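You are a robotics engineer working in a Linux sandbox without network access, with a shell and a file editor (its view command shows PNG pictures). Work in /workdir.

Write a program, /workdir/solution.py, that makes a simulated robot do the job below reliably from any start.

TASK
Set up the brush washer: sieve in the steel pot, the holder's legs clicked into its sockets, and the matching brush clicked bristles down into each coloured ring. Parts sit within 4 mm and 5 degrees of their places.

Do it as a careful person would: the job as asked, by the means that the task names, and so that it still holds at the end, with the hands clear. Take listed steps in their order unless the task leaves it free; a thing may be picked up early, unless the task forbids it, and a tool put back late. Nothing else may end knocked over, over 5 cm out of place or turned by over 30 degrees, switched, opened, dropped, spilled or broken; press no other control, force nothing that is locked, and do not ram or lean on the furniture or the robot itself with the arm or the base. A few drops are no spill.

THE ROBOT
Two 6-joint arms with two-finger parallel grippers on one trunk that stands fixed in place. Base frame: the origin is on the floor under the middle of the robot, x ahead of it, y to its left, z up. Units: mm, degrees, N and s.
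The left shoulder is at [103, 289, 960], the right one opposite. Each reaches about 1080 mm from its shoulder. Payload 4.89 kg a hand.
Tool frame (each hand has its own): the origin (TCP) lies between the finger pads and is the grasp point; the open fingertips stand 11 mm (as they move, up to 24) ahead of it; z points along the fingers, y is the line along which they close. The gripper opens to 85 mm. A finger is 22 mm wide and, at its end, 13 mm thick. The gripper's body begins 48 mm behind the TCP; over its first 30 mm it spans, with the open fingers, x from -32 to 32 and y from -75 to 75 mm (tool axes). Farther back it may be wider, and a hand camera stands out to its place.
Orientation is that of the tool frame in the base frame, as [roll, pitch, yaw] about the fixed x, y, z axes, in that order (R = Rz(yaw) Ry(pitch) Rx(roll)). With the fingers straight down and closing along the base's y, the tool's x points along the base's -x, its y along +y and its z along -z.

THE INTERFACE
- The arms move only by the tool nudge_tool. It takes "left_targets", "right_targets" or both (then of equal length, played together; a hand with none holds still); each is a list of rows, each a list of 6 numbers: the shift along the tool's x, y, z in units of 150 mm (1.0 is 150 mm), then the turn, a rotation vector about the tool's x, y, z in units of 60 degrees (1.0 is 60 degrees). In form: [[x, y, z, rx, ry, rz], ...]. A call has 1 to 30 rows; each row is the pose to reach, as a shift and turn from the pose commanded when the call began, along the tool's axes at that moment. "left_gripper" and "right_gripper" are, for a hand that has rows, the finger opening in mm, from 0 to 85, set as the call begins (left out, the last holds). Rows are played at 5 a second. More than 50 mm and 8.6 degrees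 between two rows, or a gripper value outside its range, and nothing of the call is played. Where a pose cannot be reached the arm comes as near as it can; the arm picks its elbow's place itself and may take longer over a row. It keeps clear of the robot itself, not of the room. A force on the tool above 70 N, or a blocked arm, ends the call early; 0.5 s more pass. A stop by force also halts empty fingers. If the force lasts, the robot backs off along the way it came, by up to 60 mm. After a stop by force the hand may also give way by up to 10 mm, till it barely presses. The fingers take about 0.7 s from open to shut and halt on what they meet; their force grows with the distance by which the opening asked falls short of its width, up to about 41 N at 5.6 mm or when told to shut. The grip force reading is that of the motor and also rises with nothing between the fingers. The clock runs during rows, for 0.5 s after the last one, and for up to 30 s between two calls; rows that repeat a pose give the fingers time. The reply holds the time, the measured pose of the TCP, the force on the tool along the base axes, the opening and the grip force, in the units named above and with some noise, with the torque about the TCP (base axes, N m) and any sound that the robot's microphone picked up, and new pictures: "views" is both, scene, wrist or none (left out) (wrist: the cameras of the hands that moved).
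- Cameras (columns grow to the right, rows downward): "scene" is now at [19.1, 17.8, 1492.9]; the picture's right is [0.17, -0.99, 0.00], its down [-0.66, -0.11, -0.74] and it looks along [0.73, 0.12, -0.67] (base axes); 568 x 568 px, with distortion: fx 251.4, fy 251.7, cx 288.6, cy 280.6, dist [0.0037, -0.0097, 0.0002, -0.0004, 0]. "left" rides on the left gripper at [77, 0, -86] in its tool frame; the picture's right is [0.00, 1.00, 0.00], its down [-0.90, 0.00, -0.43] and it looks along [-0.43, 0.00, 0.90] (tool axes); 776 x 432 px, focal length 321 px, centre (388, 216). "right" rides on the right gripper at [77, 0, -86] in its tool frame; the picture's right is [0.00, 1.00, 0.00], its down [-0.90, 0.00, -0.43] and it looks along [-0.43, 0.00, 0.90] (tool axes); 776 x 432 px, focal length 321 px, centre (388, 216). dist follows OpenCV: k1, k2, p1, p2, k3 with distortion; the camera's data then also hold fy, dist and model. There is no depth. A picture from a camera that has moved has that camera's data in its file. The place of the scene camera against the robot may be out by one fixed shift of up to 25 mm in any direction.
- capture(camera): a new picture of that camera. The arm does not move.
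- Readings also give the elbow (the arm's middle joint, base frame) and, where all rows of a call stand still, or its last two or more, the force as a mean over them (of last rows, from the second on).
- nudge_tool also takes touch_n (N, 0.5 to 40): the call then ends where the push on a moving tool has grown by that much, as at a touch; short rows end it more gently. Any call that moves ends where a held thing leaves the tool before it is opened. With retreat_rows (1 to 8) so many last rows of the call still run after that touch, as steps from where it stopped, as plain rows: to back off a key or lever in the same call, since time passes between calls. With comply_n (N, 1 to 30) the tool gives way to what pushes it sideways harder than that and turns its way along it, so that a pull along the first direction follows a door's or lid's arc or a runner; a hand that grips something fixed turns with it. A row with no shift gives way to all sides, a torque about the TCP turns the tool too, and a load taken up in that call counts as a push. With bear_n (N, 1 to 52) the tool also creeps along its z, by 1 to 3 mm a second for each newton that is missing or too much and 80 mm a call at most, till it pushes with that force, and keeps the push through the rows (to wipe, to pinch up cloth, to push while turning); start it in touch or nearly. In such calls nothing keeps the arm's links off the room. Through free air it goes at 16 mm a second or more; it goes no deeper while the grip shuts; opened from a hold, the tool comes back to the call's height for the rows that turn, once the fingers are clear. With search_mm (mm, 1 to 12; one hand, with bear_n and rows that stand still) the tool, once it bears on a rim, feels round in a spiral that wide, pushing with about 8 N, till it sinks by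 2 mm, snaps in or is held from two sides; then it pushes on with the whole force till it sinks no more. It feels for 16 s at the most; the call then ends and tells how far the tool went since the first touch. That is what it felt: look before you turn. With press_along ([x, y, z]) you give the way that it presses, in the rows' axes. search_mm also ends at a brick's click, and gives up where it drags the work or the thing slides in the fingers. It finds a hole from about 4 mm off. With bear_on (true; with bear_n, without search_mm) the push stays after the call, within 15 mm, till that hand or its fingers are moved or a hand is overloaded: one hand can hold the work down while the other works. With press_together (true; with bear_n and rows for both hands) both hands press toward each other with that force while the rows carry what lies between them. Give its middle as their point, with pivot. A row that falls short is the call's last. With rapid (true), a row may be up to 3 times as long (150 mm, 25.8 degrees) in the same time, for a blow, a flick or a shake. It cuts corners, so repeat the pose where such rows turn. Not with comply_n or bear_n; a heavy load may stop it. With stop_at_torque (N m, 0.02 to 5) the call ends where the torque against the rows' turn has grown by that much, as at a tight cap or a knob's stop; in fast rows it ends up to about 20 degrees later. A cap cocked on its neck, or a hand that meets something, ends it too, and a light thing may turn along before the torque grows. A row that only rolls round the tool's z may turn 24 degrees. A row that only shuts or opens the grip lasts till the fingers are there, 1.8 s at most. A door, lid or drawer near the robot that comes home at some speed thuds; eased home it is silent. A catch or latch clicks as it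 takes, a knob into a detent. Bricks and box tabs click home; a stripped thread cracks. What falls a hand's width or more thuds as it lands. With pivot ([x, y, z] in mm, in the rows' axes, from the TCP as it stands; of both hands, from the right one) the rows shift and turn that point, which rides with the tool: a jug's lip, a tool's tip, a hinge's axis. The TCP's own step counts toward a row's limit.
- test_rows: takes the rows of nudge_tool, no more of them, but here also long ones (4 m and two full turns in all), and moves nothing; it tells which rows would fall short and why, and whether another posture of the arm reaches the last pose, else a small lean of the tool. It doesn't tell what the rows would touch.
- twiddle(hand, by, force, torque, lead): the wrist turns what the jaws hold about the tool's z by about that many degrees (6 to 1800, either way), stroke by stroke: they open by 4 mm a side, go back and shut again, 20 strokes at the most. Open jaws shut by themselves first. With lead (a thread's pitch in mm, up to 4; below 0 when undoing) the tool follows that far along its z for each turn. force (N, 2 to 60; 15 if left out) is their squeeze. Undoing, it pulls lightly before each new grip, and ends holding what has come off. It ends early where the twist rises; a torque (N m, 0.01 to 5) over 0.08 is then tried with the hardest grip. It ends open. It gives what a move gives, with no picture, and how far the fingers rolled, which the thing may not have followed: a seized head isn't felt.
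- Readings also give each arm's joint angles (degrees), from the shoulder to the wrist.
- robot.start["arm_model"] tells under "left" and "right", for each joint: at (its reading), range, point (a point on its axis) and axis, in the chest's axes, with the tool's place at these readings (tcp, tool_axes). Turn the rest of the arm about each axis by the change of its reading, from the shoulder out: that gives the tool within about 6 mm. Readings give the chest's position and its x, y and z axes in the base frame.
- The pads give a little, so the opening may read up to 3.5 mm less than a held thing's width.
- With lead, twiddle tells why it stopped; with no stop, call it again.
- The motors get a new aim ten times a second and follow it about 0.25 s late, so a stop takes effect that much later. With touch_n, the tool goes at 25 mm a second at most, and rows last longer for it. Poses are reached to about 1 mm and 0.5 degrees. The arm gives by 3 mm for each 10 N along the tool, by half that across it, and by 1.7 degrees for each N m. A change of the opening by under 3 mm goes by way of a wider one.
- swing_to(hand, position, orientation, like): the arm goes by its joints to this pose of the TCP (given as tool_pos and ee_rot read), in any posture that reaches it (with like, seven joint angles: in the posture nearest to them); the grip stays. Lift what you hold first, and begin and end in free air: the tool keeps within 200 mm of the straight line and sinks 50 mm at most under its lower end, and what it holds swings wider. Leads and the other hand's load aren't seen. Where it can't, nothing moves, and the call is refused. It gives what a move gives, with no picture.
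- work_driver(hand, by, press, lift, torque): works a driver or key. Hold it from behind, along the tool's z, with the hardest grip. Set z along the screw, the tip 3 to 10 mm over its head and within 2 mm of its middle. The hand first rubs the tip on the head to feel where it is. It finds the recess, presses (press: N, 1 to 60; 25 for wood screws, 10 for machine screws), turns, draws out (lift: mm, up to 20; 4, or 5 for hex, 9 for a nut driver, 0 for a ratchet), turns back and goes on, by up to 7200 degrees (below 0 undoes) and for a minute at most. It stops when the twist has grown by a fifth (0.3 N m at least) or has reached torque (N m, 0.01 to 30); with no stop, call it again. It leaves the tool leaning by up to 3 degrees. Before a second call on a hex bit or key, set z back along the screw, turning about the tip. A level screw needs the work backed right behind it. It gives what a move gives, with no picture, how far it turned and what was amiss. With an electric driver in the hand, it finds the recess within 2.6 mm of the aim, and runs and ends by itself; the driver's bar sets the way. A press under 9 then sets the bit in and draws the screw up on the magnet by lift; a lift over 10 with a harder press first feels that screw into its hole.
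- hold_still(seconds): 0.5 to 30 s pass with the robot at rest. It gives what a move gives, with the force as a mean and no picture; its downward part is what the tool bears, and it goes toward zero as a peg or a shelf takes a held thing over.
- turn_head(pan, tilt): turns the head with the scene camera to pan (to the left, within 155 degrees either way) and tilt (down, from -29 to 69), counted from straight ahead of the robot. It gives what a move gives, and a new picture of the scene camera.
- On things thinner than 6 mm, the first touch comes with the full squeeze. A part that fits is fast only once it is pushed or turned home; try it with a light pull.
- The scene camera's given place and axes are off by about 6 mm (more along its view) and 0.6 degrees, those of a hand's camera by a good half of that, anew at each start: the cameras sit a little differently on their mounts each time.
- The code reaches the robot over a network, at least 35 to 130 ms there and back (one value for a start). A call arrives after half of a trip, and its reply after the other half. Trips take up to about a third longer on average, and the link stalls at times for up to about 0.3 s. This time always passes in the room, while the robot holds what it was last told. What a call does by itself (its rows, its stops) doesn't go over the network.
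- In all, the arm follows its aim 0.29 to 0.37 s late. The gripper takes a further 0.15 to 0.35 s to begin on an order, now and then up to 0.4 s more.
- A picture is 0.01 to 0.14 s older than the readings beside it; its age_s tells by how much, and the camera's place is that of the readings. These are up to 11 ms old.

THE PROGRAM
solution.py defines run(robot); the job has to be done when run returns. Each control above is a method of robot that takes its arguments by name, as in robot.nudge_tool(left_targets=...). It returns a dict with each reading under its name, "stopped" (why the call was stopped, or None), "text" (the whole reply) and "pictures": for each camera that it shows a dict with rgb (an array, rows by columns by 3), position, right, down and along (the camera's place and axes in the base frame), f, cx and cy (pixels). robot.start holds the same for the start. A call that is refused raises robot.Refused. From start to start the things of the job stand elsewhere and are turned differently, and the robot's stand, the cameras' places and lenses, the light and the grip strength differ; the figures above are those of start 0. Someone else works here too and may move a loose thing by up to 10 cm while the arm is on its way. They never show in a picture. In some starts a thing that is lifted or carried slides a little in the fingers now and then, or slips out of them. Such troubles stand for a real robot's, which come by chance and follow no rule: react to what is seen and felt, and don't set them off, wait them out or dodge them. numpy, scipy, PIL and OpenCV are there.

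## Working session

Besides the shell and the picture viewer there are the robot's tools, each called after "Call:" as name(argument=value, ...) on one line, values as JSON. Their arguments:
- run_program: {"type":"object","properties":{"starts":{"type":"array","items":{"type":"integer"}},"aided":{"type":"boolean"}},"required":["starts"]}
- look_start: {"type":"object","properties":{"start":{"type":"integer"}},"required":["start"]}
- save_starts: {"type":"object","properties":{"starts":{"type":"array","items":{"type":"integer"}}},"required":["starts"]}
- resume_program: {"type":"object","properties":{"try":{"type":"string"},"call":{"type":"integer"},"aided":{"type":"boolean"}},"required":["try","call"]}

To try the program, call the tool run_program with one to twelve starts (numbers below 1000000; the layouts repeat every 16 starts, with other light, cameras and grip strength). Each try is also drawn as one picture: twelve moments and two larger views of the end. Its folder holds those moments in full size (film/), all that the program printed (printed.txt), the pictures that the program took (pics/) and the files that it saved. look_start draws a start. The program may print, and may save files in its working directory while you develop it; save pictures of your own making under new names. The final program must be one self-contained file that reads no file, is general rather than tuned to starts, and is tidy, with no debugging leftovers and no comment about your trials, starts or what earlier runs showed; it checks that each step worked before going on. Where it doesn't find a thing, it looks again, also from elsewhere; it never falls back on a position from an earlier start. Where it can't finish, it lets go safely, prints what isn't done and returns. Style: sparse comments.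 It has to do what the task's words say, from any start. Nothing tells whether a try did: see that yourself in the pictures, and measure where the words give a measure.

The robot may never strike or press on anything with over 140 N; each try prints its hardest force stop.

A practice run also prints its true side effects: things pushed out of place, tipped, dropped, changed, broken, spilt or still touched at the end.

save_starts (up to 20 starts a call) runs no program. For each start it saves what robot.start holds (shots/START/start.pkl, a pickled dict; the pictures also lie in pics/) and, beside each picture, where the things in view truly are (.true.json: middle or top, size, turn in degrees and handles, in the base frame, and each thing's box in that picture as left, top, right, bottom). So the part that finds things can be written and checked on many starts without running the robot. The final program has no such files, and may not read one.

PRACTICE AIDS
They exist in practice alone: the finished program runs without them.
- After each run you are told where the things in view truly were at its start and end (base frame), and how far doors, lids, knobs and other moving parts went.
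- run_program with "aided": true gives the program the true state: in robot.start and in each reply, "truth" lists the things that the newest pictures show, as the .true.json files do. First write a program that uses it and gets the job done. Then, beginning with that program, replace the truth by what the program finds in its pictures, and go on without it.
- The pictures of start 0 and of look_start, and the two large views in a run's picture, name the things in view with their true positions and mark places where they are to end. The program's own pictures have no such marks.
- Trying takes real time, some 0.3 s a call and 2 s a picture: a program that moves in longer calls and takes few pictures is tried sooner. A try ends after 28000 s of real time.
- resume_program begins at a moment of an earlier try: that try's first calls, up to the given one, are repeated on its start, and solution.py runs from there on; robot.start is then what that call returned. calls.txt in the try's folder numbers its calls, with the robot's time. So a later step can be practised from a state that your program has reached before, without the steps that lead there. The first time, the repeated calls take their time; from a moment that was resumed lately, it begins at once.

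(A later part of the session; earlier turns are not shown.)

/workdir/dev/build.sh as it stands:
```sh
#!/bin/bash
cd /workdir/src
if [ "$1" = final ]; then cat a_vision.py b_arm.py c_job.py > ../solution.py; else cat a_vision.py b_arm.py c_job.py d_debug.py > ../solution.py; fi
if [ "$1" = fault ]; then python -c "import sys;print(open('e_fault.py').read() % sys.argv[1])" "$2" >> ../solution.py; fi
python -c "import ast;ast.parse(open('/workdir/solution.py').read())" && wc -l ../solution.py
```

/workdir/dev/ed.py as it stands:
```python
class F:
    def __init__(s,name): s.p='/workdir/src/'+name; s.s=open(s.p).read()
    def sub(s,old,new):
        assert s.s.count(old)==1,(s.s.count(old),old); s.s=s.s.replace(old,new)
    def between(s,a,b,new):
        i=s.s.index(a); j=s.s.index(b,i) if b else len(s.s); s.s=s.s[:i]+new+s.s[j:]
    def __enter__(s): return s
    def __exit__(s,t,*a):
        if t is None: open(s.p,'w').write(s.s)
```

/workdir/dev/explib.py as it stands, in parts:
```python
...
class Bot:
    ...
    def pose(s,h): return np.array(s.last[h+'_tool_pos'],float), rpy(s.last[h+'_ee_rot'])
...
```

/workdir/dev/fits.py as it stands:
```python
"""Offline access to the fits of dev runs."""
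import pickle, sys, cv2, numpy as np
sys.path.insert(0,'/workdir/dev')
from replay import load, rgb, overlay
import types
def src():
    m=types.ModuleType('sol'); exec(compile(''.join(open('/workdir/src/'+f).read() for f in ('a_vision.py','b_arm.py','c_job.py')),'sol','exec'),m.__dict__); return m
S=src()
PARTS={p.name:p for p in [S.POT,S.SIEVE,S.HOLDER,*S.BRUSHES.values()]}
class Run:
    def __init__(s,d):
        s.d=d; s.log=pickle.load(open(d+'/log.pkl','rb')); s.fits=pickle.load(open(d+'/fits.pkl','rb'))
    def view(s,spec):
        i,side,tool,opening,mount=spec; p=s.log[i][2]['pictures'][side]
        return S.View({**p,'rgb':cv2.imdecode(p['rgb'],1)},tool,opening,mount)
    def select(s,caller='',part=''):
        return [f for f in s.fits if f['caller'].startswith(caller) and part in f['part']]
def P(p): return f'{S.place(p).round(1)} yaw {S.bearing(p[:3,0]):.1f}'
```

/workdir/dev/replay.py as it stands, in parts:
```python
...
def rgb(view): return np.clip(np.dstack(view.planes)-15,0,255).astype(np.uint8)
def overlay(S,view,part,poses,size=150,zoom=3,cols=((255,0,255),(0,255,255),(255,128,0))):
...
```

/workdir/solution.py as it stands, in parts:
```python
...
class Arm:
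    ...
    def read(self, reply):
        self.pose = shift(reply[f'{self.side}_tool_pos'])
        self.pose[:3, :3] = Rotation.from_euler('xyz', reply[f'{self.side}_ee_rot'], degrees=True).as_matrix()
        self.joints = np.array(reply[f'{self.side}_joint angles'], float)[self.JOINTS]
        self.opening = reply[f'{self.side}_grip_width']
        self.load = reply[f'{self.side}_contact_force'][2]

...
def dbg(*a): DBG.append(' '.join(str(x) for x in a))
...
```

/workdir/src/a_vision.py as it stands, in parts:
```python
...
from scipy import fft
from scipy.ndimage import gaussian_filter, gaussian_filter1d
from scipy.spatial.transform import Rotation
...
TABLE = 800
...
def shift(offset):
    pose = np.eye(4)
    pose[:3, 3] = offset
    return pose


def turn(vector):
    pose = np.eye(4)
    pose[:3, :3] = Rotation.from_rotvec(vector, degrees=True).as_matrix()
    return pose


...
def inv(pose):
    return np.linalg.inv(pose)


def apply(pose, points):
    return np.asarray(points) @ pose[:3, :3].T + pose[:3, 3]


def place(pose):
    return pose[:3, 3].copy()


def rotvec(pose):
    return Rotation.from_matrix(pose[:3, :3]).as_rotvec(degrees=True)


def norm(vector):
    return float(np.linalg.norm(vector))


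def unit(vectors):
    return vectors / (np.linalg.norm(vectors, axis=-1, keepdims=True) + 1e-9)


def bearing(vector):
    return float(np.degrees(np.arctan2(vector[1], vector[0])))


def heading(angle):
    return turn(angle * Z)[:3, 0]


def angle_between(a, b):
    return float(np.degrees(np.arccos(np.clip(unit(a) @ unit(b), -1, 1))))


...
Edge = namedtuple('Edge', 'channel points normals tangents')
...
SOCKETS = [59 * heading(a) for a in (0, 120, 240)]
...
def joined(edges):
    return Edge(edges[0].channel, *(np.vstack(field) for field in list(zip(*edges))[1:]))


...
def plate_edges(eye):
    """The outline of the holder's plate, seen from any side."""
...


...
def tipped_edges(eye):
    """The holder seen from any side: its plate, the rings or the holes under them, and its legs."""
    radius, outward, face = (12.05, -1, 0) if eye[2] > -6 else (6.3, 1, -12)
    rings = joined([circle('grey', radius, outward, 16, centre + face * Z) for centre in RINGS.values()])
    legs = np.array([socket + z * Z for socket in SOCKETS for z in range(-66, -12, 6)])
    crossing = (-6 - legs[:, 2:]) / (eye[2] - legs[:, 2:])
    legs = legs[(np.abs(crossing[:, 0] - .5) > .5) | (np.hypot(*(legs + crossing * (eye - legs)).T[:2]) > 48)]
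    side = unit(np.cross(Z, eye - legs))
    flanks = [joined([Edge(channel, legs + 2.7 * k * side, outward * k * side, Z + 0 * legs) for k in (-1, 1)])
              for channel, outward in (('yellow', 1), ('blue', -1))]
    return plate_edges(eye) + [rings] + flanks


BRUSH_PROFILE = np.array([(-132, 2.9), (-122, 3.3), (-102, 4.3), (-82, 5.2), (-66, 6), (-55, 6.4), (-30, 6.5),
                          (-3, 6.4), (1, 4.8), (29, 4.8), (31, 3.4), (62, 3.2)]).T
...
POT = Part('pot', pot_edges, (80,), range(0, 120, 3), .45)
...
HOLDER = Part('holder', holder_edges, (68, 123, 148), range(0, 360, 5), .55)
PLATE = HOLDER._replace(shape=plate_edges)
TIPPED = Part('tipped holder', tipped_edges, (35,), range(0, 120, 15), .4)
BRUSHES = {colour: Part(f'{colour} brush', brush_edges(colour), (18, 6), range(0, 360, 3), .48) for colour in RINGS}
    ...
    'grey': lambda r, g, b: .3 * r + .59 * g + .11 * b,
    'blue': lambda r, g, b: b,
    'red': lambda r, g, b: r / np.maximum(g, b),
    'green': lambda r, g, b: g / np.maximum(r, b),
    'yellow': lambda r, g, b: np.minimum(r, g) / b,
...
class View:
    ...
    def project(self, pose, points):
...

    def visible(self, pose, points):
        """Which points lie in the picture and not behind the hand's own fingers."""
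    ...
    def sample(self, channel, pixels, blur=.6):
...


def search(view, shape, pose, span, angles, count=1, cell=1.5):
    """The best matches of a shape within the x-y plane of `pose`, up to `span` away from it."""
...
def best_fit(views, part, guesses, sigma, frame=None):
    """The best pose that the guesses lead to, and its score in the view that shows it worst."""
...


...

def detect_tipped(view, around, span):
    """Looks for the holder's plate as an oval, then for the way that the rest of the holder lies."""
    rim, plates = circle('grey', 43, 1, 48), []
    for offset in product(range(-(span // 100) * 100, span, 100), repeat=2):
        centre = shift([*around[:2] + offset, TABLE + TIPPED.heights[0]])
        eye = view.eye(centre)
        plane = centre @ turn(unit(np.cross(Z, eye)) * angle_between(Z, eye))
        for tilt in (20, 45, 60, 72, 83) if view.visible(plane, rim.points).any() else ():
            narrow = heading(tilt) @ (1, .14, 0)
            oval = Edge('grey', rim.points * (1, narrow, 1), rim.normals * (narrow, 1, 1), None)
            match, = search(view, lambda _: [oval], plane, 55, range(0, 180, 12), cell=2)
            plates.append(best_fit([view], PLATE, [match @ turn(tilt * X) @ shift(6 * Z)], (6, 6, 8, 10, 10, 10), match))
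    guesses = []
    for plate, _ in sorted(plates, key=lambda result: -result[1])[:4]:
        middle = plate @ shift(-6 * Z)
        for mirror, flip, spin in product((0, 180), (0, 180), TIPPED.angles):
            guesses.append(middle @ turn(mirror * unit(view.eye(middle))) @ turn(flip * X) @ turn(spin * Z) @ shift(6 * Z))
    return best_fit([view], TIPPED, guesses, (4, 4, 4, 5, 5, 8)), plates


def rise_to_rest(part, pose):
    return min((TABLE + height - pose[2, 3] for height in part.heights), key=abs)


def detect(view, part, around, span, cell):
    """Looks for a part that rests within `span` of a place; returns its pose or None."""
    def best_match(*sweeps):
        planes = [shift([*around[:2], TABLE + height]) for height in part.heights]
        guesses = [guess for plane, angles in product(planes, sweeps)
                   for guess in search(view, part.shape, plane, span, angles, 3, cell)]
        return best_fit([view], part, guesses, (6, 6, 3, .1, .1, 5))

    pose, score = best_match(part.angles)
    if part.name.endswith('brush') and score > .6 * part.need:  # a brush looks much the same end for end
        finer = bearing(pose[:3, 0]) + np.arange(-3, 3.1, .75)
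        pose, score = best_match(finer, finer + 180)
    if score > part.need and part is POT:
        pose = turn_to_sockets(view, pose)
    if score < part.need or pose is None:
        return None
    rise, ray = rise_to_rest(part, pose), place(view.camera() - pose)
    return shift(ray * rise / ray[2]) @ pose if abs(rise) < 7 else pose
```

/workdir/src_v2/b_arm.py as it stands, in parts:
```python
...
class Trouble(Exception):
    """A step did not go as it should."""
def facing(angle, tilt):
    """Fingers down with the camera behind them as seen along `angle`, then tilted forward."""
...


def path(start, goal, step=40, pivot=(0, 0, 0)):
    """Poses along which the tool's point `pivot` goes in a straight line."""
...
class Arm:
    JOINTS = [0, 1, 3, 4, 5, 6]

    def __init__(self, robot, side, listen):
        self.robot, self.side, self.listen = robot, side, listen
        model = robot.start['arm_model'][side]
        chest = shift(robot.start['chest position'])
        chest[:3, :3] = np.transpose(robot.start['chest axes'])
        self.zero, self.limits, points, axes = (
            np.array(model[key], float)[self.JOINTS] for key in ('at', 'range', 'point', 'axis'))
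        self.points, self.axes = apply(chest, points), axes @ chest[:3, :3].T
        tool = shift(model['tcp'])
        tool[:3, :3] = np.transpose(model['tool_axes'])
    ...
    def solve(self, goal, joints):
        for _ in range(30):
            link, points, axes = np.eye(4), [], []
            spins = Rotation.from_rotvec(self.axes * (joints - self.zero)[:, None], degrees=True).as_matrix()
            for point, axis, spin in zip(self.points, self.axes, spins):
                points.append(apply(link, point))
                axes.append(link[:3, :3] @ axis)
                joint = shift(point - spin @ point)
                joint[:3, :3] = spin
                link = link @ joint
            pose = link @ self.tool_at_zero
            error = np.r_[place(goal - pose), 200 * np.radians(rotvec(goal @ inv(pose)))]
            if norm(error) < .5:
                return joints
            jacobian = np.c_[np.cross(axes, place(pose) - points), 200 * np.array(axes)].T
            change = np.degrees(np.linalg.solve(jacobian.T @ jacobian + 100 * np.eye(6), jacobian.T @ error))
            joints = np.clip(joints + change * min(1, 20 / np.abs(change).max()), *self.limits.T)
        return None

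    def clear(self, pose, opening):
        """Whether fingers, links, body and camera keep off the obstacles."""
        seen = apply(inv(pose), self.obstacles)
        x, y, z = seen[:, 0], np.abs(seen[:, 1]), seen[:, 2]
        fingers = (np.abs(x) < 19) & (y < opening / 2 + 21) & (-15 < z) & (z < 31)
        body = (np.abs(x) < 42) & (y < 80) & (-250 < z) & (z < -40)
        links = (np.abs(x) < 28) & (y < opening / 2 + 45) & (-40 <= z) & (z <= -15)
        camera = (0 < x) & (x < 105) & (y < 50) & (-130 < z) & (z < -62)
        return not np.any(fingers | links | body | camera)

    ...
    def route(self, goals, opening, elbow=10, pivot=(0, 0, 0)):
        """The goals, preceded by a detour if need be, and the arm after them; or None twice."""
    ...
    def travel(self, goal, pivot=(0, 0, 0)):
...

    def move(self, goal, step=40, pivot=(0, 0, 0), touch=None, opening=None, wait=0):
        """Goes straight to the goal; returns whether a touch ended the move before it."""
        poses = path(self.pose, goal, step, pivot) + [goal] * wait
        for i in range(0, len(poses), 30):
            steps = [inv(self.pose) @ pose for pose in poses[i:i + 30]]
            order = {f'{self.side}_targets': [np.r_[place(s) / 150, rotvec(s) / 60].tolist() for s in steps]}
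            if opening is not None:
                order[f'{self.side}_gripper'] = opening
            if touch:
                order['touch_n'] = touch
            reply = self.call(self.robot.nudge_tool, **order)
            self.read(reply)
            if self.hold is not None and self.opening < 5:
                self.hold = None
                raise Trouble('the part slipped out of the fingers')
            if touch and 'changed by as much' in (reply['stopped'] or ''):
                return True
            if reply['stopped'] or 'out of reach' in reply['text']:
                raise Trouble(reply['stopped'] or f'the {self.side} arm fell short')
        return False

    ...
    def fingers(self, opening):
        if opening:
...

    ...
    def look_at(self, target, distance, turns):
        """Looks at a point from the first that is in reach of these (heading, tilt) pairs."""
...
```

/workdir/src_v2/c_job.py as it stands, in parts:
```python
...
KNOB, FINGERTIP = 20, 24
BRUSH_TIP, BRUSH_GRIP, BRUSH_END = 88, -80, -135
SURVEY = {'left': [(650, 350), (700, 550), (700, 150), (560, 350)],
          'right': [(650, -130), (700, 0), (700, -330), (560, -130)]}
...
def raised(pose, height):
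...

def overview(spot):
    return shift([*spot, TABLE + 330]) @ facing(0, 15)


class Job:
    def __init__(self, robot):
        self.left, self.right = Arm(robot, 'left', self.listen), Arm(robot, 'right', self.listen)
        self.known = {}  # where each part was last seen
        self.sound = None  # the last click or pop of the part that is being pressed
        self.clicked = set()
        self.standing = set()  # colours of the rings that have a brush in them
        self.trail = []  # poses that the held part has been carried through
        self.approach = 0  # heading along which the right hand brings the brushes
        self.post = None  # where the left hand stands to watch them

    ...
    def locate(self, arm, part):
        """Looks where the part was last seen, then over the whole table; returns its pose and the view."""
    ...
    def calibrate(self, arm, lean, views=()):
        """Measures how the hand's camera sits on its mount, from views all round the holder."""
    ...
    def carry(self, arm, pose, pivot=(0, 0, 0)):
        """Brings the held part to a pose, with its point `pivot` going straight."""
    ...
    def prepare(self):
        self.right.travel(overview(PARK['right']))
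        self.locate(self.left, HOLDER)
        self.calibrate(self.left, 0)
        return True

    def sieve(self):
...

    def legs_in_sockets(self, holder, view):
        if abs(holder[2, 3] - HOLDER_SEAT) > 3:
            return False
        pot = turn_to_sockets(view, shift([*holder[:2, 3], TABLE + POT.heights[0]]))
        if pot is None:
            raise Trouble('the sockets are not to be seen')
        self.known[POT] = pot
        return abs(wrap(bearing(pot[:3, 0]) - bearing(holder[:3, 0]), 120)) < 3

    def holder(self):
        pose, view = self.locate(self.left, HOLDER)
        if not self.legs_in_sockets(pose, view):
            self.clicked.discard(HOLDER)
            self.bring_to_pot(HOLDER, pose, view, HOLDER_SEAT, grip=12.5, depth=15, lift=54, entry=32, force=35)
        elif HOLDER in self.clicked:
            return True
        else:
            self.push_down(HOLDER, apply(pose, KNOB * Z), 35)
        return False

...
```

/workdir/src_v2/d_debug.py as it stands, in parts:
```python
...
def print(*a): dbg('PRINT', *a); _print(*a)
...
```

View /workdir/pics/tip.png

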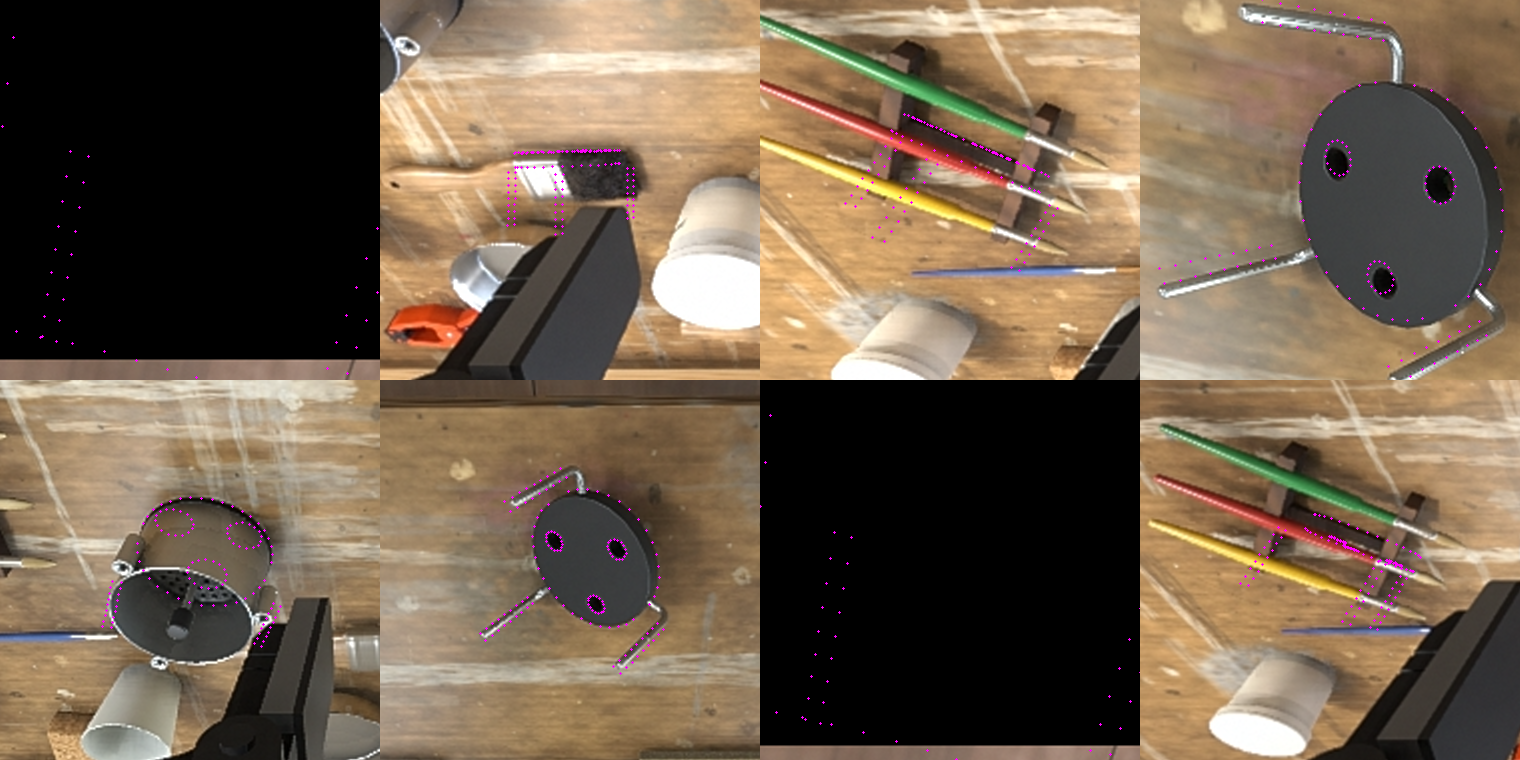

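```bash
cd /workdir && cat > dev/tip2.py <<'EOF'
import sys,time,glob; sys.path.insert(0,'/workdir/dev')
from fits import *
np.set_printoptions(precision=2,suppress=True)
for d in sorted(glob.glob('runs/013_*')+glob.glob('runs/011_*')):
    R=Run(d); f=[f for f in R.select('detect','holder') if f['score']>.6][0]
    v=R.view(f['views'][0]); p=f['pose']
    pts=np.array([[r*S.heading(a) for a in (0,120,240) for r in (25,30,35)]])
    px=v.project(p,pts)
    ring=np.array([[r*S.heading(a)-68*S.Z for a in range(0,360,5) for r in (80,100,120)]]); pr=v.project(p,ring); vis=v.visible(p,ring)
    g=lambda c,px: v.sample(c,px)
    print(d[5:],'plate grey-table %.2f'%(np.median(g('grey',px))-np.median(g('grey',pr)[vis])),'yellow plate %.2f table'%np.median(g('yellow',px)),np.percentile(g('yellow',pr)[vis],[5,50]), 'grey5 %.2f'%(np.percentile(g('grey',pr)[vis],3)-np.median(g('grey',pr)[vis])))
outs=[]
for d,i in [('013_start58',100),('013_start58',104),('011_start112',82),('011_start112',84)]:
    R=Run('runs/'+d)
    v=R.view([v for f in R.fits for v in f['views'] if v[0]==i][0])
    px=np.stack(np.meshgrid(np.arange(776.),np.arange(432.)),-1)
    gr,ye=v.sample('grey',px,1),v.sample('yellow',px,1)
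    m=(gr<np.median(gr)-.25)&(ye<np.median(ye)-.1)
    print(np.median(gr),np.median(ye))
    im=rgb(v)[:,:,::-1].copy(); im[m]=(255,0,255); outs.append(im)
cv2.imwrite('pics/tip.png',np.vstack([np.hstack(outs[:2]),np.hstack(outs[2:])]))
EOF
python dev/tip2.py
```

```text
011_start104 plate grey-table -0.35 yellow plate -0.15 table [-0.13  0.21] grey5 -0.37
011_start110 plate grey-table -0.28 yellow plate -0.27 table [-0.28  0.16] grey5 -0.31
011_start112 plate grey-table -0.27 yellow plate -0.17 table [-0.16  0.16] grey5 -0.54
011_start113 plate grey-table -0.43 yellow plate -0.17 table [-0.17  0.21] grey5 -0.48
011_start114 plate grey-table -0.38 yellow plate -0.21 table [-0.21  0.2 ] grey5 -0.38
011_start115 plate grey-table -0.44 yellow plate -0.09 table [-0.01  0.26] grey5 -0.43
011_start116 plate grey-table -0.36 yellow plate -0.09 table [-0.02  0.24] grey5 -0.44
011_start117 plate grey-table -0.39 yellow plate -0.20 table [-0.19  0.18] grey5 -0.38
011_start118 plate grey-table -0.20 yellow plate -0.23 table [-0.22  0.13] grey5 -0.41
011_start119 plate grey-table -0.29 yellow plate -0.20 table [-0.2   0.17] grey5 -0.48
011_start120 plate grey-table -0.29 yellow plate -0.08 table [-0.07  0.23] grey5 -0.34
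011_start121 plate grey-table -0.24 yellow plate -0.20 table [-0.17  0.17] grey5 -0.44
013_start51 plate grey-table -0.38 yellow plate -0.02 table [0.06 0.31] grey5 -0.40
013_start52 plate grey-table -0.33 yellow plate -0.19 table [-0.08  0.2 ] grey5 -0.35
013_start53 plate grey-table -0.43 yellow plate -0.07 table [-0.08  0.23] grey5 -0.42
013_start54 plate grey-table -0.21 yellow plate -0.14 table [-0.14  0.16] grey5 -0.35
013_start55 plate grey-table -0.28 yellow plate -0.13 table [-0.14  0.13] grey5 -0.45
013_start56 plate grey-table -0.40 yellow plate -0.11 table [-0.1   0.27] grey5 -0.44
013_start57 plate grey-table -0.31 yellow plate -0.14 table [-0.07  0.22] grey5 -0.36
013_start58 plate grey-table -0.24 yellow plate -0.25 table [-0.25  0.14] grey5 -0.50
013_start59 plate grey-table -0.32 yellow plate -0.14 table [-0.12  0.2 ] grey5 -0.33
013_start60 plate grey-table -0.55 yellow plate -0.10 table [0.02 0.28] grey5 -0.53
013_start61 plate grey-table -0.47 yellow plate -0.17 table [-0.15  0.27] grey5 -0.46
013_start62 plate grey-table -0.30 yellow plate -0.03 table [-0.03  0.27] grey5 -0.35
5.1038647 0.18341218
5.0839243 0.13766144
5.0117855 0.15568657
4.88066 0.14492975
```

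View /workdir/pics/tip.png

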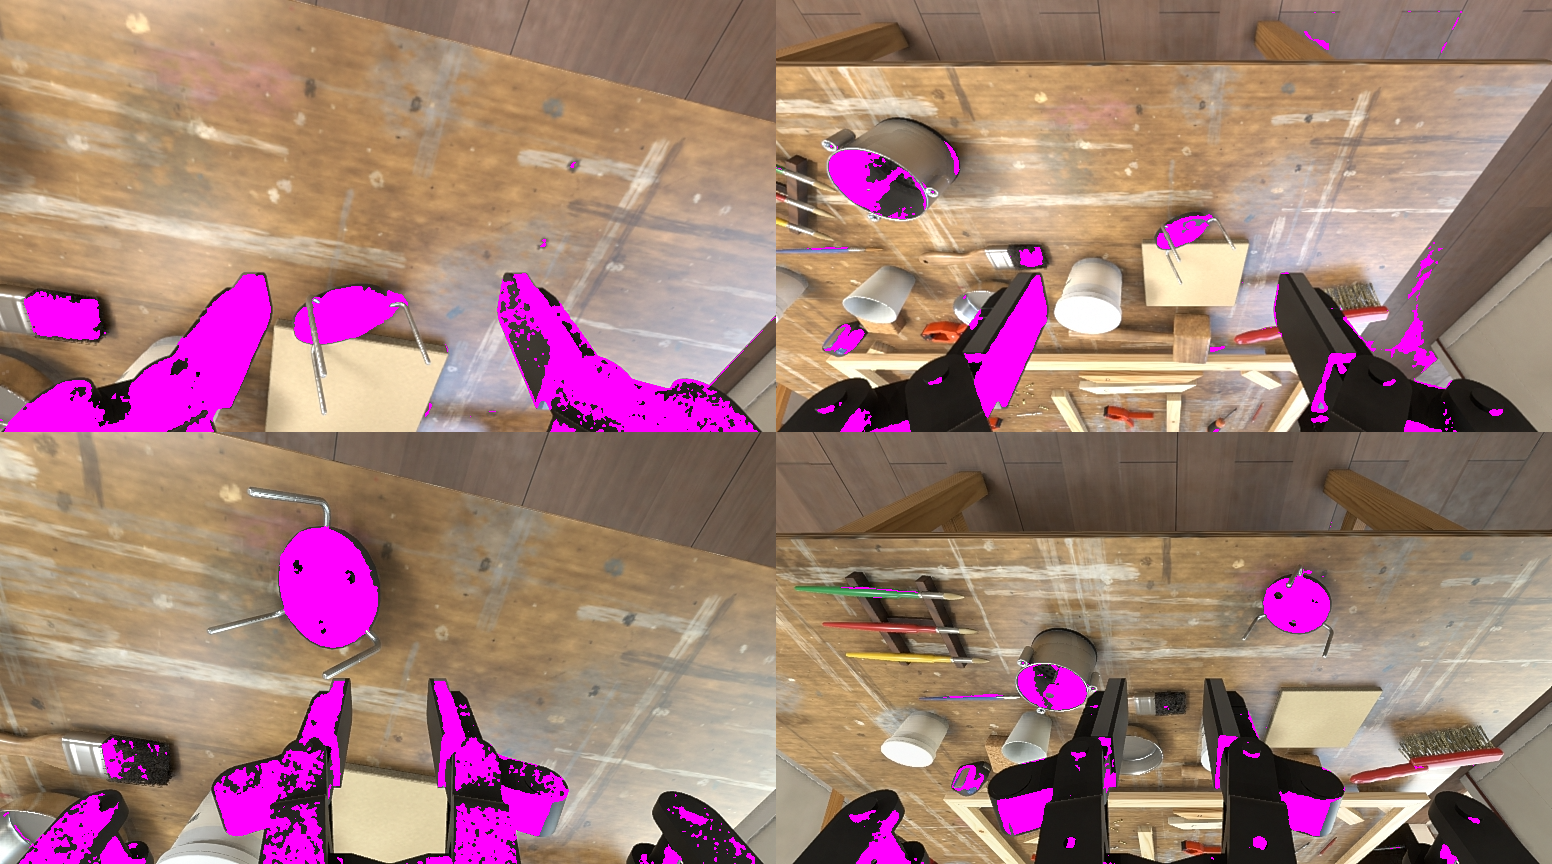

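```bash
cd /workdir && cat > /tmp/e3.py <<'EOF'
import sys; sys.path.insert(0,'/workdir/dev')
from ed import F
with F('a_vision.py') as f:
    f.sub('''PLATE = HOLDER._replace(shape=plate_edges)
''','')
    f.sub('''    'blue': lambda r, g, b: b,
''','''    'blue': lambda r, g, b: b,
    'warm': lambda r, g, b: r * r / b,
''')
    f.between('def detect_tipped(','def rise_to_rest(','''def dark_discs(view, plane, span):
    """Poses of the holder's plate that would explain the dark, cool patches in the view."""
    axis = np.arange(-span - 45, span + 45, 1.5)
    grid = np.stack(np.broadcast_arrays(axis, axis[:, None], 0), -1)
    visible = view.visible(plane, grid)
    warmth = view.sample('warm', view.project(plane, grid), 1)
    dark = visible & (warmth < np.median(warmth[visible]) - .7)
    labels, count = label(binary_opening(binary_fill_holes(binary_closing(dark, iterations=3)), iterations=2))
    for patch in (grid[labels == i + 1] for i in range(count)):
        centre = plane @ shift(patch.mean(0))
        eye = view.eye(centre)
        across = turn(unit(np.cross(Z, eye)) * angle_between(Z, eye))
        spreads, axes = np.linalg.eigh(np.cov(apply(inv(across), patch)[:, :2].T))
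        width, length = 4 * np.sqrt(np.abs(spreads))
        if 65 < length < 110:
            tilt = np.degrees(np.arccos(width / length)) + 8
            for side in (-1, 1):
                yield centre @ across @ turn(bearing(axes[:, 1]) * Z) @ turn(side * tilt * X)


def detect_tipped(view, around, span):
    discs = dark_discs(view, shift([*around[:2], TABLE + TIPPED.heights[0]]), span)
    guesses = [disc @ turn(flip * X) @ turn(spin * Z) @ shift(6 * Z)
               for disc, flip, spin in product(discs, (0, 180), TIPPED.angles)]
    return best_fit([view], TIPPED, guesses, (6, 6, 6, 8, 8, 8)) if guesses else (None, 0), len(guesses)


''')
    f.sub("from scipy.ndimage import gaussian_filter, gaussian_filter1d","from scipy.ndimage import (binary_closing, binary_fill_holes, binary_opening, gaussian_filter, gaussian_filter1d,\n                           label)")
EOF
python /tmp/e3.py && cat > dev/tip1.py <<'EOF'
import sys,time; sys.path.insert(0,'/workdir/dev')
from fits import *
np.set_printoptions(precision=2,suppress=True)
outs=[]
for d,i,around,span in [('013_start58',100,(819,588),140),('013_start58',104,(850,550),330),('013_start58',102,(800,350),330),('011_start112',82,(830,413),140),('011_start112',84,(800,350),330),('011_start112',86,(850,550),330),('013_start58',83,(819,588),140),('013_start58',108,(710,350),330)]:
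    R=Run('runs/'+d)
    spec=[v for f in R.fits for v in f['views'] if v[0]==i][0]
    v=R.view(spec); t=time.time()
    (pose,score),n=S.detect_tipped(v,np.array(around,float),span)
    if pose is None: print(d,i,None); outs.append(np.zeros((380,380,3),np.uint8)); continue
    print(d,i,f'{time.time()-t:.0f}s',S.place(pose),'u',pose[:3,2],f'{score:.2f}',n)
    outs.append(overlay(S,v,S.TIPPED,[pose],size=190,zoom=2))
cv2.imwrite('pics/tip.png',np.vstack([np.hstack(outs[:4]),np.hstack(outs[4:])]))
EOF
python dev/tip1.py
```

```text
013_start58 100 3s [938.06 571.94 826.17] u [-0.32 -0.42 -0.85] 0.36 32
013_start58 104 12s [936.94 570.24 828.28] u [-0.32 -0.39 -0.86] 0.49 128
013_start58 102 6s [923.06 561.47 829.69] u [-0.49 -0.46 -0.74] 0.33 64
011_start112 82 2s [794.01 532.4  822.45] u [-0.    0.52 -0.86] 0.64 32
011_start112 84 11s [971.56  26.47 833.06] u [-0.68 -0.03 -0.73] 0.46 128
011_start112 86 4s [792.41 533.69 824.28] u [-0.03  0.52 -0.85] 0.68 64
013_start58 83 2s [819.64 587.55 866.34] u [0.01 0.01 1.  ] 0.52 32
013_start58 108 4s [780.49   7.96 825.07] u [-0.43  0.33 -0.84] 0.29 64
```

View /workdir/pics/tip.png

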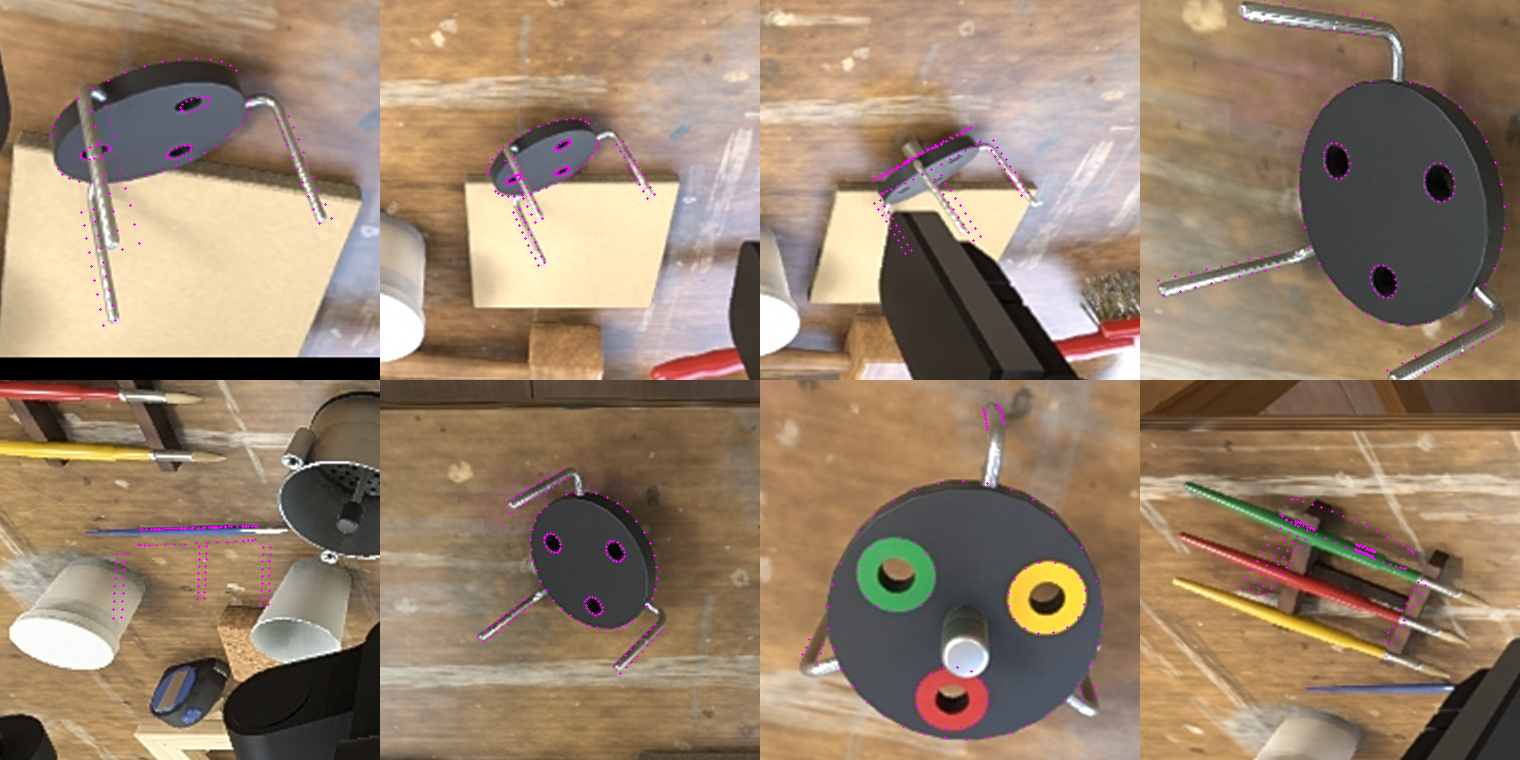

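```bash
cd /workdir && cat > /tmp/a.py <<'EOF'
import sys; sys.path.insert(0,'/workdir/dev')
from fits import *
np.set_printoptions(precision=1,suppress=True)
R=Run('runs/013_start58')
class Rb: start=R.log[0][2]
a=S.Arm(Rb,'left',None)
print(a.zero,a.limits); print(a.points); print(a.axes); print(a.tool_at_zero)
print(S.apply(S.inv(a.tool_at_zero),a.points))
import glob
for d in sorted(glob.glob('runs/013_*')):
    f=[f for f in Run(d).select('detect','holder') if f['score']>.6][0]; print(S.place(f['pose']))
EOF
python /tmp/a.py; ls runs/013_start58/film
```

```text
[-23.6   7.8  80.6  88.4  90.  -23.6] [[-170.  170.]
 [ -95.  112.]
 [   2.  164.]
 [ -66.  273.]
 [-170.  170.]
 [-175.  175.]]
[[  59.9  420.2  959.8]
 [ 115.1  293.7  959.8]
 [ 115.7  436.9 1380.8]
 [ 474.9  593.5 1391.9]
 [ 525.7  477.1 1391.9]
 [ 617.3  517.1 1291.9]]
[[ 0.   0.  -1. ]
 [-0.4  0.9  0. ]
 [-0.4  0.9  0. ]
 [ 0.4 -0.9  0. ]
 [ 0.9  0.4  0. ]
 [ 0.   0.   1. ]]
[[  -1.     0.     0.   617.3]
 [   0.     1.    -0.   517.1]
 [   0.    -0.    -1.  1149.9]
 [   0.     0.     0.     1. ]]
[[ 557.4  -96.9  190.1]
 [ 502.2 -223.4  190.1]
 [ 501.6  -80.2 -230.9]
 [ 142.4   76.4 -242. ]
 [  91.6  -40.  -242. ]
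 [   0.    -0.  -142. ]]
[745.  443.3 866.7]
[830.3 454.1 869.2]
[821.9 434.7 868.8]
[833.2 523.2 871.5]
[855.3 543.4 867.8]
[842.7 478.8 866.9]
[813.2 552.8 866. ]
[821.3 588.  869.3]
[797.7 476.1 867.3]
[721.3 468.6 867.7]
[756.8 522.2 870.1]
[774.1 536.8 866.3]
00_0s.png
01_40s.png
02_59s.png
03_84s.png
04_101s.png
05_129s.png
06_154s.png
07_203s.png
08_246s.png
09_329s.png
10_402s.png
11_498s.png
```

View /workdir/start0/pics/000_scene.png

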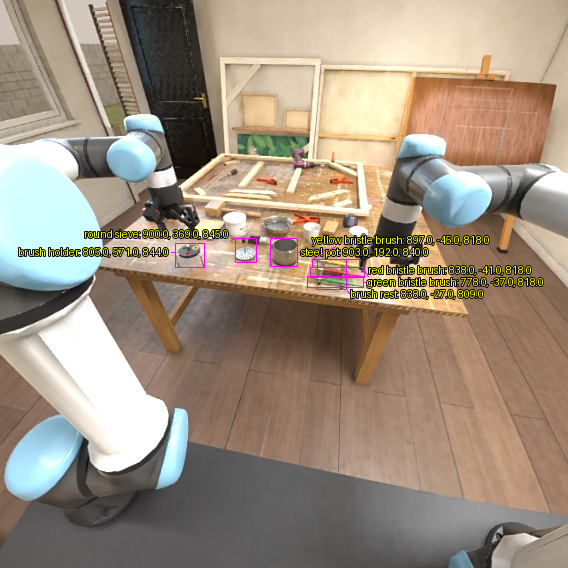

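```bash
cd /workdir && cat > /tmp/e4.py <<'EOF'
import sys; sys.path.insert(0,'/workdir/dev')
from ed import F
with F('a_vision.py') as f:
    f.between('''    flanks = [joined([Edge(channel, legs''','BRUSH_PROFILE =','''    flanks = joined([Edge('warm', legs + 2.7 * k * side, k * side, Z + 0 * legs) for k in (-1, 1)])
    return plate_edges(eye) + [rings, flanks]


''')
    f.sub("range(-66, -12, 6)","range(-66, -12, 4)")
    f.sub("if 65 < length < 110:","if 65 < length < 110 and width > 22:")
    f.between('def detect_tipped(','def rise_to_rest(','''def detect_tipped(view, around, span):
    discs = dark_discs(view, shift([*around[:2], TABLE + TIPPED.heights[0]]), span)
    guesses = [disc @ turn(flip * X) @ turn(spin * Z) @ shift(6 * Z)
               for disc, flip, spin in product(discs, (0, 180), TIPPED.angles)]
    if not guesses:
        return None, 0
    pose, _ = best_fit([view], TIPPED, guesses, (6, 6, 6, 8, 8, 8))
    guesses = [pose @ turn(lean * heading(angle)) for lean in (5, 14) for angle in range(0, 360, 45)]
    return best_fit([view], TIPPED, guesses, (6, 6, 6, 8, 8, 8))


''')
    f.sub('''    pose, score = best_match(part.angles)
''','''    if part.shape is tipped_edges:
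        pose, score = detect_tipped(view, around, span)
        return pose if score > part.need else None
    pose, score = best_match(part.angles)
''')
with F('b_arm.py') as f:
    f.sub('''    JOINTS = [0, 1, 3, 4, 5, 6]
''','''    JOINTS = [0, 1, 3, 4, 5, 6]
    HULL = np.array([*product((-35, 35), (-75, 75), (-48,)), *product((105,), (-50, 50), (-62, -130)),
                     *product((-50, 50), (-50, 50), (-130, -290))])
''')
    f.sub('''                return joints
''','''                return joints if min(points[3][2], points[4][2]) > TABLE + 75 else None
''')
    f.sub('''keep off the obstacles."""''','''keep off the obstacles and the table."""''')
    f.sub('''        return not np.any(fingers | links | body | camera)''','''        return not np.any(fingers | links | body | camera) and apply(pose, self.HULL)[:, 2].min() > TABLE + 8''')
    f.sub("self.opening < 5:","self.opening < 1.5:")
with F('c_job.py') as f:
    f.sub('''SURVEY = {''','''LEGS = [socket + z * Z for socket in SOCKETS for z in range(-68, 0, 8)]
HOLDER_HULL = np.array(LEGS + [radius * heading(angle) + z * Z for angle in range(0, 360, 20)
                               for radius, z in ((7, KNOB), (22, 0), (43, 0), (43, -12))])
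SURVEY = {''')
    f.sub('''class Job:
''','''def resting(pose, spot):
    """The holder turned as in `pose`, touching the table at a spot."""
    pose = shift(spot - place(pose)) @ pose
    return raised(pose, TABLE - apply(pose, HOLDER_HULL)[:, 2].min())


def holder_grips():
    """Tool poses on the holder's knob and legs, in its own frame, each with the points to keep clear of."""
    for angle, tilt in product(range(0, 360, 20), range(-140, 141, 20)):
        hand = facing(angle, tilt) @ shift(-15 * Z)
        if abs(tilt) <= 40:
            yield shift((12.5 + .15 * abs(tilt)) * Z) @ hand, np.array(LEGS)
        for socket in SOCKETS:
            yield shift(socket - 48 * Z) @ hand, HOLDER_HULL[np.hypot(*(HOLDER_HULL - socket).T[:2]) > 1]


class Job:
''')
    f.sub('''        self.known = {}  # where each part was last seen
''','''        self.known = {}  # where each part was last seen
        self.home = None  # where the holder first stood
''')
    f.sub('''        self.calibrate(self.left, 0)
''','''        self.calibrate(self.left, 0)
        self.home = place(self.known[HOLDER])
''')
    f.sub('''    def legs_in_sockets(''','''    def plan_righting(self, pose):
        """A grasp on the tipped holder, and the most nearly upright pose in which it can then be set down."""
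        def strain(tool):
            return norm(rotvec(inv(facing(self.left.outward(place(tool)), 20)) @ tool))

        def badness(rest):
            return angle_between(rest[:3, 2], Z) + .3 * angle_between(rest[:3, 2], self.left.points[0] - self.home)

        rests = [np.eye(4), pose] + [turn(-80 * Y) @ turn(spin * Z) for spin in (0, 120, 240)]
        goals = [resting(turn(angle * Z) @ rest, self.home) for rest in rests for angle in range(0, 360, 15)]
        goals = [(badness(goal), goal) for goal in goals if badness(goal) < badness(pose) - 5]
        pot = apply(self.known[POT], [60 * heading(a) - down * Z for a in range(0, 360, 15) for down in (-10, 20, 50)])
        options = []
        for grip, obstacles in holder_grips():
            arm, grasp = copy(self.left), pose @ grip
            arm.obstacles = np.r_[pot, apply(pose, obstacles)]
            if grasp[2, 3] > TABLE + 35 and abs(grasp[2, 1]) < .55 and arm.clear(grasp, 45):
                arm = arm.route([aloft(grasp), grasp, aloft(grasp)], 45, 15)[1]
                if arm:
                    arm.obstacles = pot
                    options += [(8 * bad + strain(grasp) + strain(goal @ grip), arm, grasp, goal @ grip)
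                                for bad, goal in goals if arm.clear(goal @ grip, 45)]
        for _, arm, grasp, release in sorted(options, key=lambda option: option[0]):
            if arm.route([aloft(release), release], 45, 15)[1]:
                return grasp, release
        raise Trouble('the tipped holder is out of reach')

    def stand_up(self):
        """Takes a holder that has fallen over one step toward standing on its legs."""
        arm = self.left
        self.known[TIPPED] = self.known[HOLDER]
        pose, view = self.locate(arm, TIPPED)
        views, outward = [view], arm.outward(place(pose))
        for side in (-40, 40):
            turns = [(outward + share * side, tilt) for share in (1, .5) for tilt in (10, 20, 30, 40)]
            views.append(arm.look_at(place(pose), 230, turns))
        pose, score = best_fit(views, TIPPED, [pose], (8, 8, 8, 8, 8, 8))
        if score < .6 * TIPPED.need:
            raise Trouble('the views of the tipped holder disagree')
        self.known[HOLDER] = pose
        grasp, release = self.plan_righting(pose)
        arm.fingers(45)
        arm.travel(aloft(grasp))
        if arm.move(grasp, 5, touch=6):
            raise Trouble('something is in the way at the tipped holder')
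        arm.fingers(0)
        if not 1.5 < arm.opening < 19:
            raise Trouble('the fingers did not close on the tipped holder')
        arm.hold, self.trail = inv(grasp) @ pose, [pose]
        for tool in (aloft(grasp), aloft(release)):
            self.carry(arm, tool @ arm.hold)
        self.known[HOLDER] = release @ arm.hold
        arm.move(raised(release, -8), 5, touch=3)
        arm.fingers(45)
        arm.move(arm.pose @ shift(-50 * Z), 10)
        arm.move(aloft(arm.pose), 20)

    def legs_in_sockets(''')
    f.sub('''def overview(''','''def aloft(pose):
    return raised(pose, TABLE + 220 - pose[2, 3])


def overview(''')
    f.sub('''        pose, view = self.locate(self.left, HOLDER)
        if not self.legs''','''        try:
            pose, view = self.locate(self.left, HOLDER)
        except Trouble:
            return self.stand_up()
        if not self.legs''')
EOF
python /tmp/e4.py && sed -i 's/(pose,score),n=/n=0; pose,score=/' dev/tip1.py && python dev/tip1.py && cat > dev/tip3.py <<'EOF'
import sys,time; sys.path.insert(0,'/workdir/dev')
from fits import *
from multiprocessing import Pool
np.set_printoptions(precision=2,suppress=True)
R=Run('runs/013_start58')
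class Rb: start=R.log[0][2]
def one(seed):
    rng=np.random.default_rng(seed)
    job=S.Job(Rb); job.home=np.array([[745,443,868],[830,454,868],[855,543,868],[821,588,868],[721,468,868]][seed%5],float)
    job.known[S.POT]=S.shift(job.home+(0,-340,12))
    az=seed*37%360
    pose=S.resting(S.turn(az*S.Z)@S.turn(-151*S.Y)@S.turn((60+rng.uniform(-18,18))*S.Z), job.home+np.r_[rng.uniform(-60,120),rng.uniform(-120,80),0])
    out=f'{seed} {S.place(pose).round()} az{S.bearing(-pose[:3,2]):.0f}'
    for k in range(5):
        job.left=job.left.route([S.overview((700,480))],85)[1]; t=time.time()
        try: g,r=job.plan_righting(pose)
        except S.Trouble: return out+' STUCK'
        grip=S.inv(pose)@g; pose=r@S.inv(grip)
        el=lambda T:f'{np.degrees(np.arcsin(-T[2,2])):.0f}@{S.bearing(T[:3,2]):.0f}'
        out+=f' | {"knob" if grip[2,3]>10 and np.hypot(*grip[:2,3])<20 else "leg"} {el(g)}->{el(r)} tilt{S.angle_between(pose[:3,2],S.Z):.0f} az{S.bearing(-pose[:3,2]):.0f} {time.time()-t:.0f}s'
        if pose[2,2]>.9: break
    return out
if __name__=='__main__':
    import os; print(os.cpu_count())
    with Pool(os.cpu_count()) as p:
        for o in p.imap(one,range(20)): print(o,flush=True)
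EOF
OMP_NUM_THREADS=1 timeout 560 python dev/tip3.py
```

```text
013_start58 100 2s [944.56 571.61 819.7 ] u [-0.3  -0.41 -0.86] 0.67 0
013_start58 104 8s [942.01 571.36 822.45] u [-0.31 -0.4  -0.86] 0.69 0
013_start58 102 3s [786.81   7.74 824.34] u [-0.51  0.35 -0.78] 0.33 0
011_start112 82 2s [794.46 532.3  821.36] u [-0.01  0.51 -0.86] 0.87 0
011_start112 84 4s [793.36 532.06 822.49] u [-0.01  0.51 -0.86] 0.75 0
011_start112 86 4s [793.99 533.22 820.93] u [-0.01  0.52 -0.85] 0.86 0
013_start58 83 2s [819.38 587.49 866.96] u [0.01 0.   1.  ] 0.75 0
013_start58 108 3s [787.17  15.94 825.06] u [-0.46  0.31 -0.83] 0.34 0
2
0 [734. 331. 825.] az-0 | leg 36@-31->45@116 tilt80 az0 11s | leg 30@0->70@180 tilt0 az-0 5s
1 [941. 363. 825.] az37 | leg 37@12->45@101 tilt80 az-15 16s | leg 29@-23->70@125 tilt0 az-10 16s
2 [849. 586. 825.] az74 | leg 39@85->27@92 tilt80 az-15 25s | leg 29@-23->70@125 tilt0 az-100 15s
3 [804. 628. 824.] az111 | leg 19@106->51@101 tilt80 az15 17s | leg 29@23->70@-110 tilt0 az-58 16s
4 [753. 543. 824.] az148 | leg 33@105->45@116 tilt80 az0 15s | leg 30@0->70@180 tilt0 az0 5s
5 [830. 426. 825.] az-175 | leg 26@-70->35@108 tilt80 az-30 25s | leg 29@-38->70@-175 tilt0 az61 4s
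6 [832. 408. 825.] az-138 | leg 32@-92->62@-90 tilt80 az45 31s | leg 29@53->70@-125 tilt0 az-66 8s
7 [956. 578. 825.] az-101 | leg 33@-58->62@-75 tilt80 az60 24s | knob 29@52->70@5 tilt0 az146 11s
8 [939. 532. 825.] az-64 | leg 39@-56->27@107 tilt80 az0 16s | leg 29@8->70@-110 tilt0 az-83 13s
9 [713. 469. 824.] az-27 | leg 35@6->62@-135 tilt80 az0 10s | leg 30@0->70@180 tilt0 az-15 4s
10 [722. 489. 824.] az10 | leg 36@39->62@-135 tilt80 az-0 11s | leg 30@0->70@180 tilt0 az6 4s
11 [860. 454. 824.] az47 | leg 19@40->51@86 tilt80 az-0 13s | knob 50@-0->50@120 tilt0 az-109 13s
12 [965. 461. 825.] az84 | leg 38@70->45@86 tilt80 az-30 23s | leg 29@-38->70@125 tilt0 az-179 11s
13 [915. 630. 824.] az121 | leg 38@104->27@107 tilt80 az0 18s | leg 29@8->70@-110 tilt0 az-105 15s
14 [726. 489. 824.] az158 | leg 34@119->45@116 tilt80 az0 15s | leg 30@0->70@180 tilt0 az0 6s
15 [832. 392. 825.] az-165 | leg 25@-57->35@108 tilt80 az-30 27s | leg 29@-38->70@-175 tilt0 az-154 6s
16 [848. 353. 825.] az-128 | leg 37@-106->45@-86 tilt80 az30 27s | leg 29@38->70@-125 tilt0 az-12 13s
17 [824. 535. 824.] az-91 | leg 19@-83->51@-71 tilt80 az15 25s | leg 29@7->70@125 tilt0 az51 19s
18 [890. 524. 825.] az-54 | leg 39@-49->27@107 tilt80 az-0 19s | leg 29@8->70@-110 tilt0 az-83 17s
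19 [828. 403. 825.] az-17 | leg 36@11->45@-116 tilt80 az0 15s | leg 30@0->70@180 tilt0 az30 5s
```

```bash
cd /workdir && sed -i 's/range(0, 120, 15), .4)/range(0, 120, 15), .45)/' src/a_vision.py && grep -m1 CAL runs/013_start58/dbg.txt; grep -m1 CAL runs/011_start112/dbg.txt; cat > dev/tail_resume.py <<'EOF'

# ---- practice only: state of the earlier try ----
def _prepare(self):
    run = RESUME[min(RESUME, key=lambda k: norm(np.array(k) - place(self.left.pose)[:2]))]
    self.left.mount[:] = run['mount']; self.home = np.array(run['home'], float); self.known[HOLDER] = shift(run['last']); self.known[POT] = shift(run['pot'])
    return True
Job.prepare = _prepare
Job.prepare_brushes = lambda self: True
Job.brush = lambda self, colour: True
EOF
python - <<'EOF'
import re
def m(d): return re.search(r'CAL (\[.*?\])',open(f'/workdir/runs/{d}/dbg.txt').read()).group(1)
open('/workdir/dev/tail_resume.py','a').write(f"RESUME = {{(819,588): dict(mount={m('013_start58')}, home=(821,588,868), last=(819,588,868), pot=(816,209,880)), (824,414): dict(mount={m('011_start112')}, home=(803,560,868), last=(803,560,868), pot=(903,192,880))}}\n")
EOF
dev/build.sh && cat dev/tail_resume.py >> solution.py; sed -n 76,82p runs/011_start112/calls.txt
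```

```text
   CAL [1.27, -0.46, 2.89, 0.0, -0.1, 0.04] [0.78, 0.76, 0.86, 0.83] [821.3 587.8 868. ] yaw 61.8 xz -0.0
   CAL [-0.94, 2.05, -2.58, 0.04, 0.09, -0.06] [0.8, 0.78, 0.86, 0.79] [807.8 580.1 868. ] yaw -106.0 xz 0.0
1169 ../solution.py
76 119.8 s nudge_tool
77 121.7 s nudge_tool
78 123.8 s nudge_tool
79 126.3 s nudge_tool
80 128.0 s nudge_tool
81 128.9 s nudge_tool
82 129.0 s capture
```

Call:
resume_program(try="013_start58", call=96, aided=true)

```text
start 58: the program ran to its end; ended at 320 s after 82 calls; force stops 0; side effects: none; picture: runs/014_start58/film.png
truly, at the start (base frame, mm): steel pot middle [816.0, 209.0, 840.0], turned 113.0 degrees; round sieve middle [800.0, 390.0, 845.0], turned 2.0 degrees; brush holder middle [825.0, 596.0, 844.0], turned -28.0 degrees; red bristle brush middle [857.0, -47.0, 818.0], turned 144.0 degrees; yellow bristle brush middle [906.0, -82.0, 818.0], turned 144.0 degrees; green bristle brush middle [809.0, -12.0, 818.0], turned 144.0 degrees
truly, at the end (base frame, mm): steel pot middle [816.0, 209.0, 840.0], turned 113.0 degrees; round sieve middle [822.0, 212.0, 849.0], turned -11.0 degrees; brush holder middle [824.0, 221.0, 900.0], turned -7.0 degrees; red bristle brush middle [857.0, -47.0, 818.0], turned 144.0 degrees; yellow bristle brush middle [906.0, -82.0, 818.0], turned 144.0 degrees; green bristle brush middle [809.0, -12.0, 818.0], turned 144.0 degrees
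Trouble: the part slipped out of the fingers
Trouble: the part slipped out of the fingers
The brush washer is set up.
calls 83 cpu 42
```

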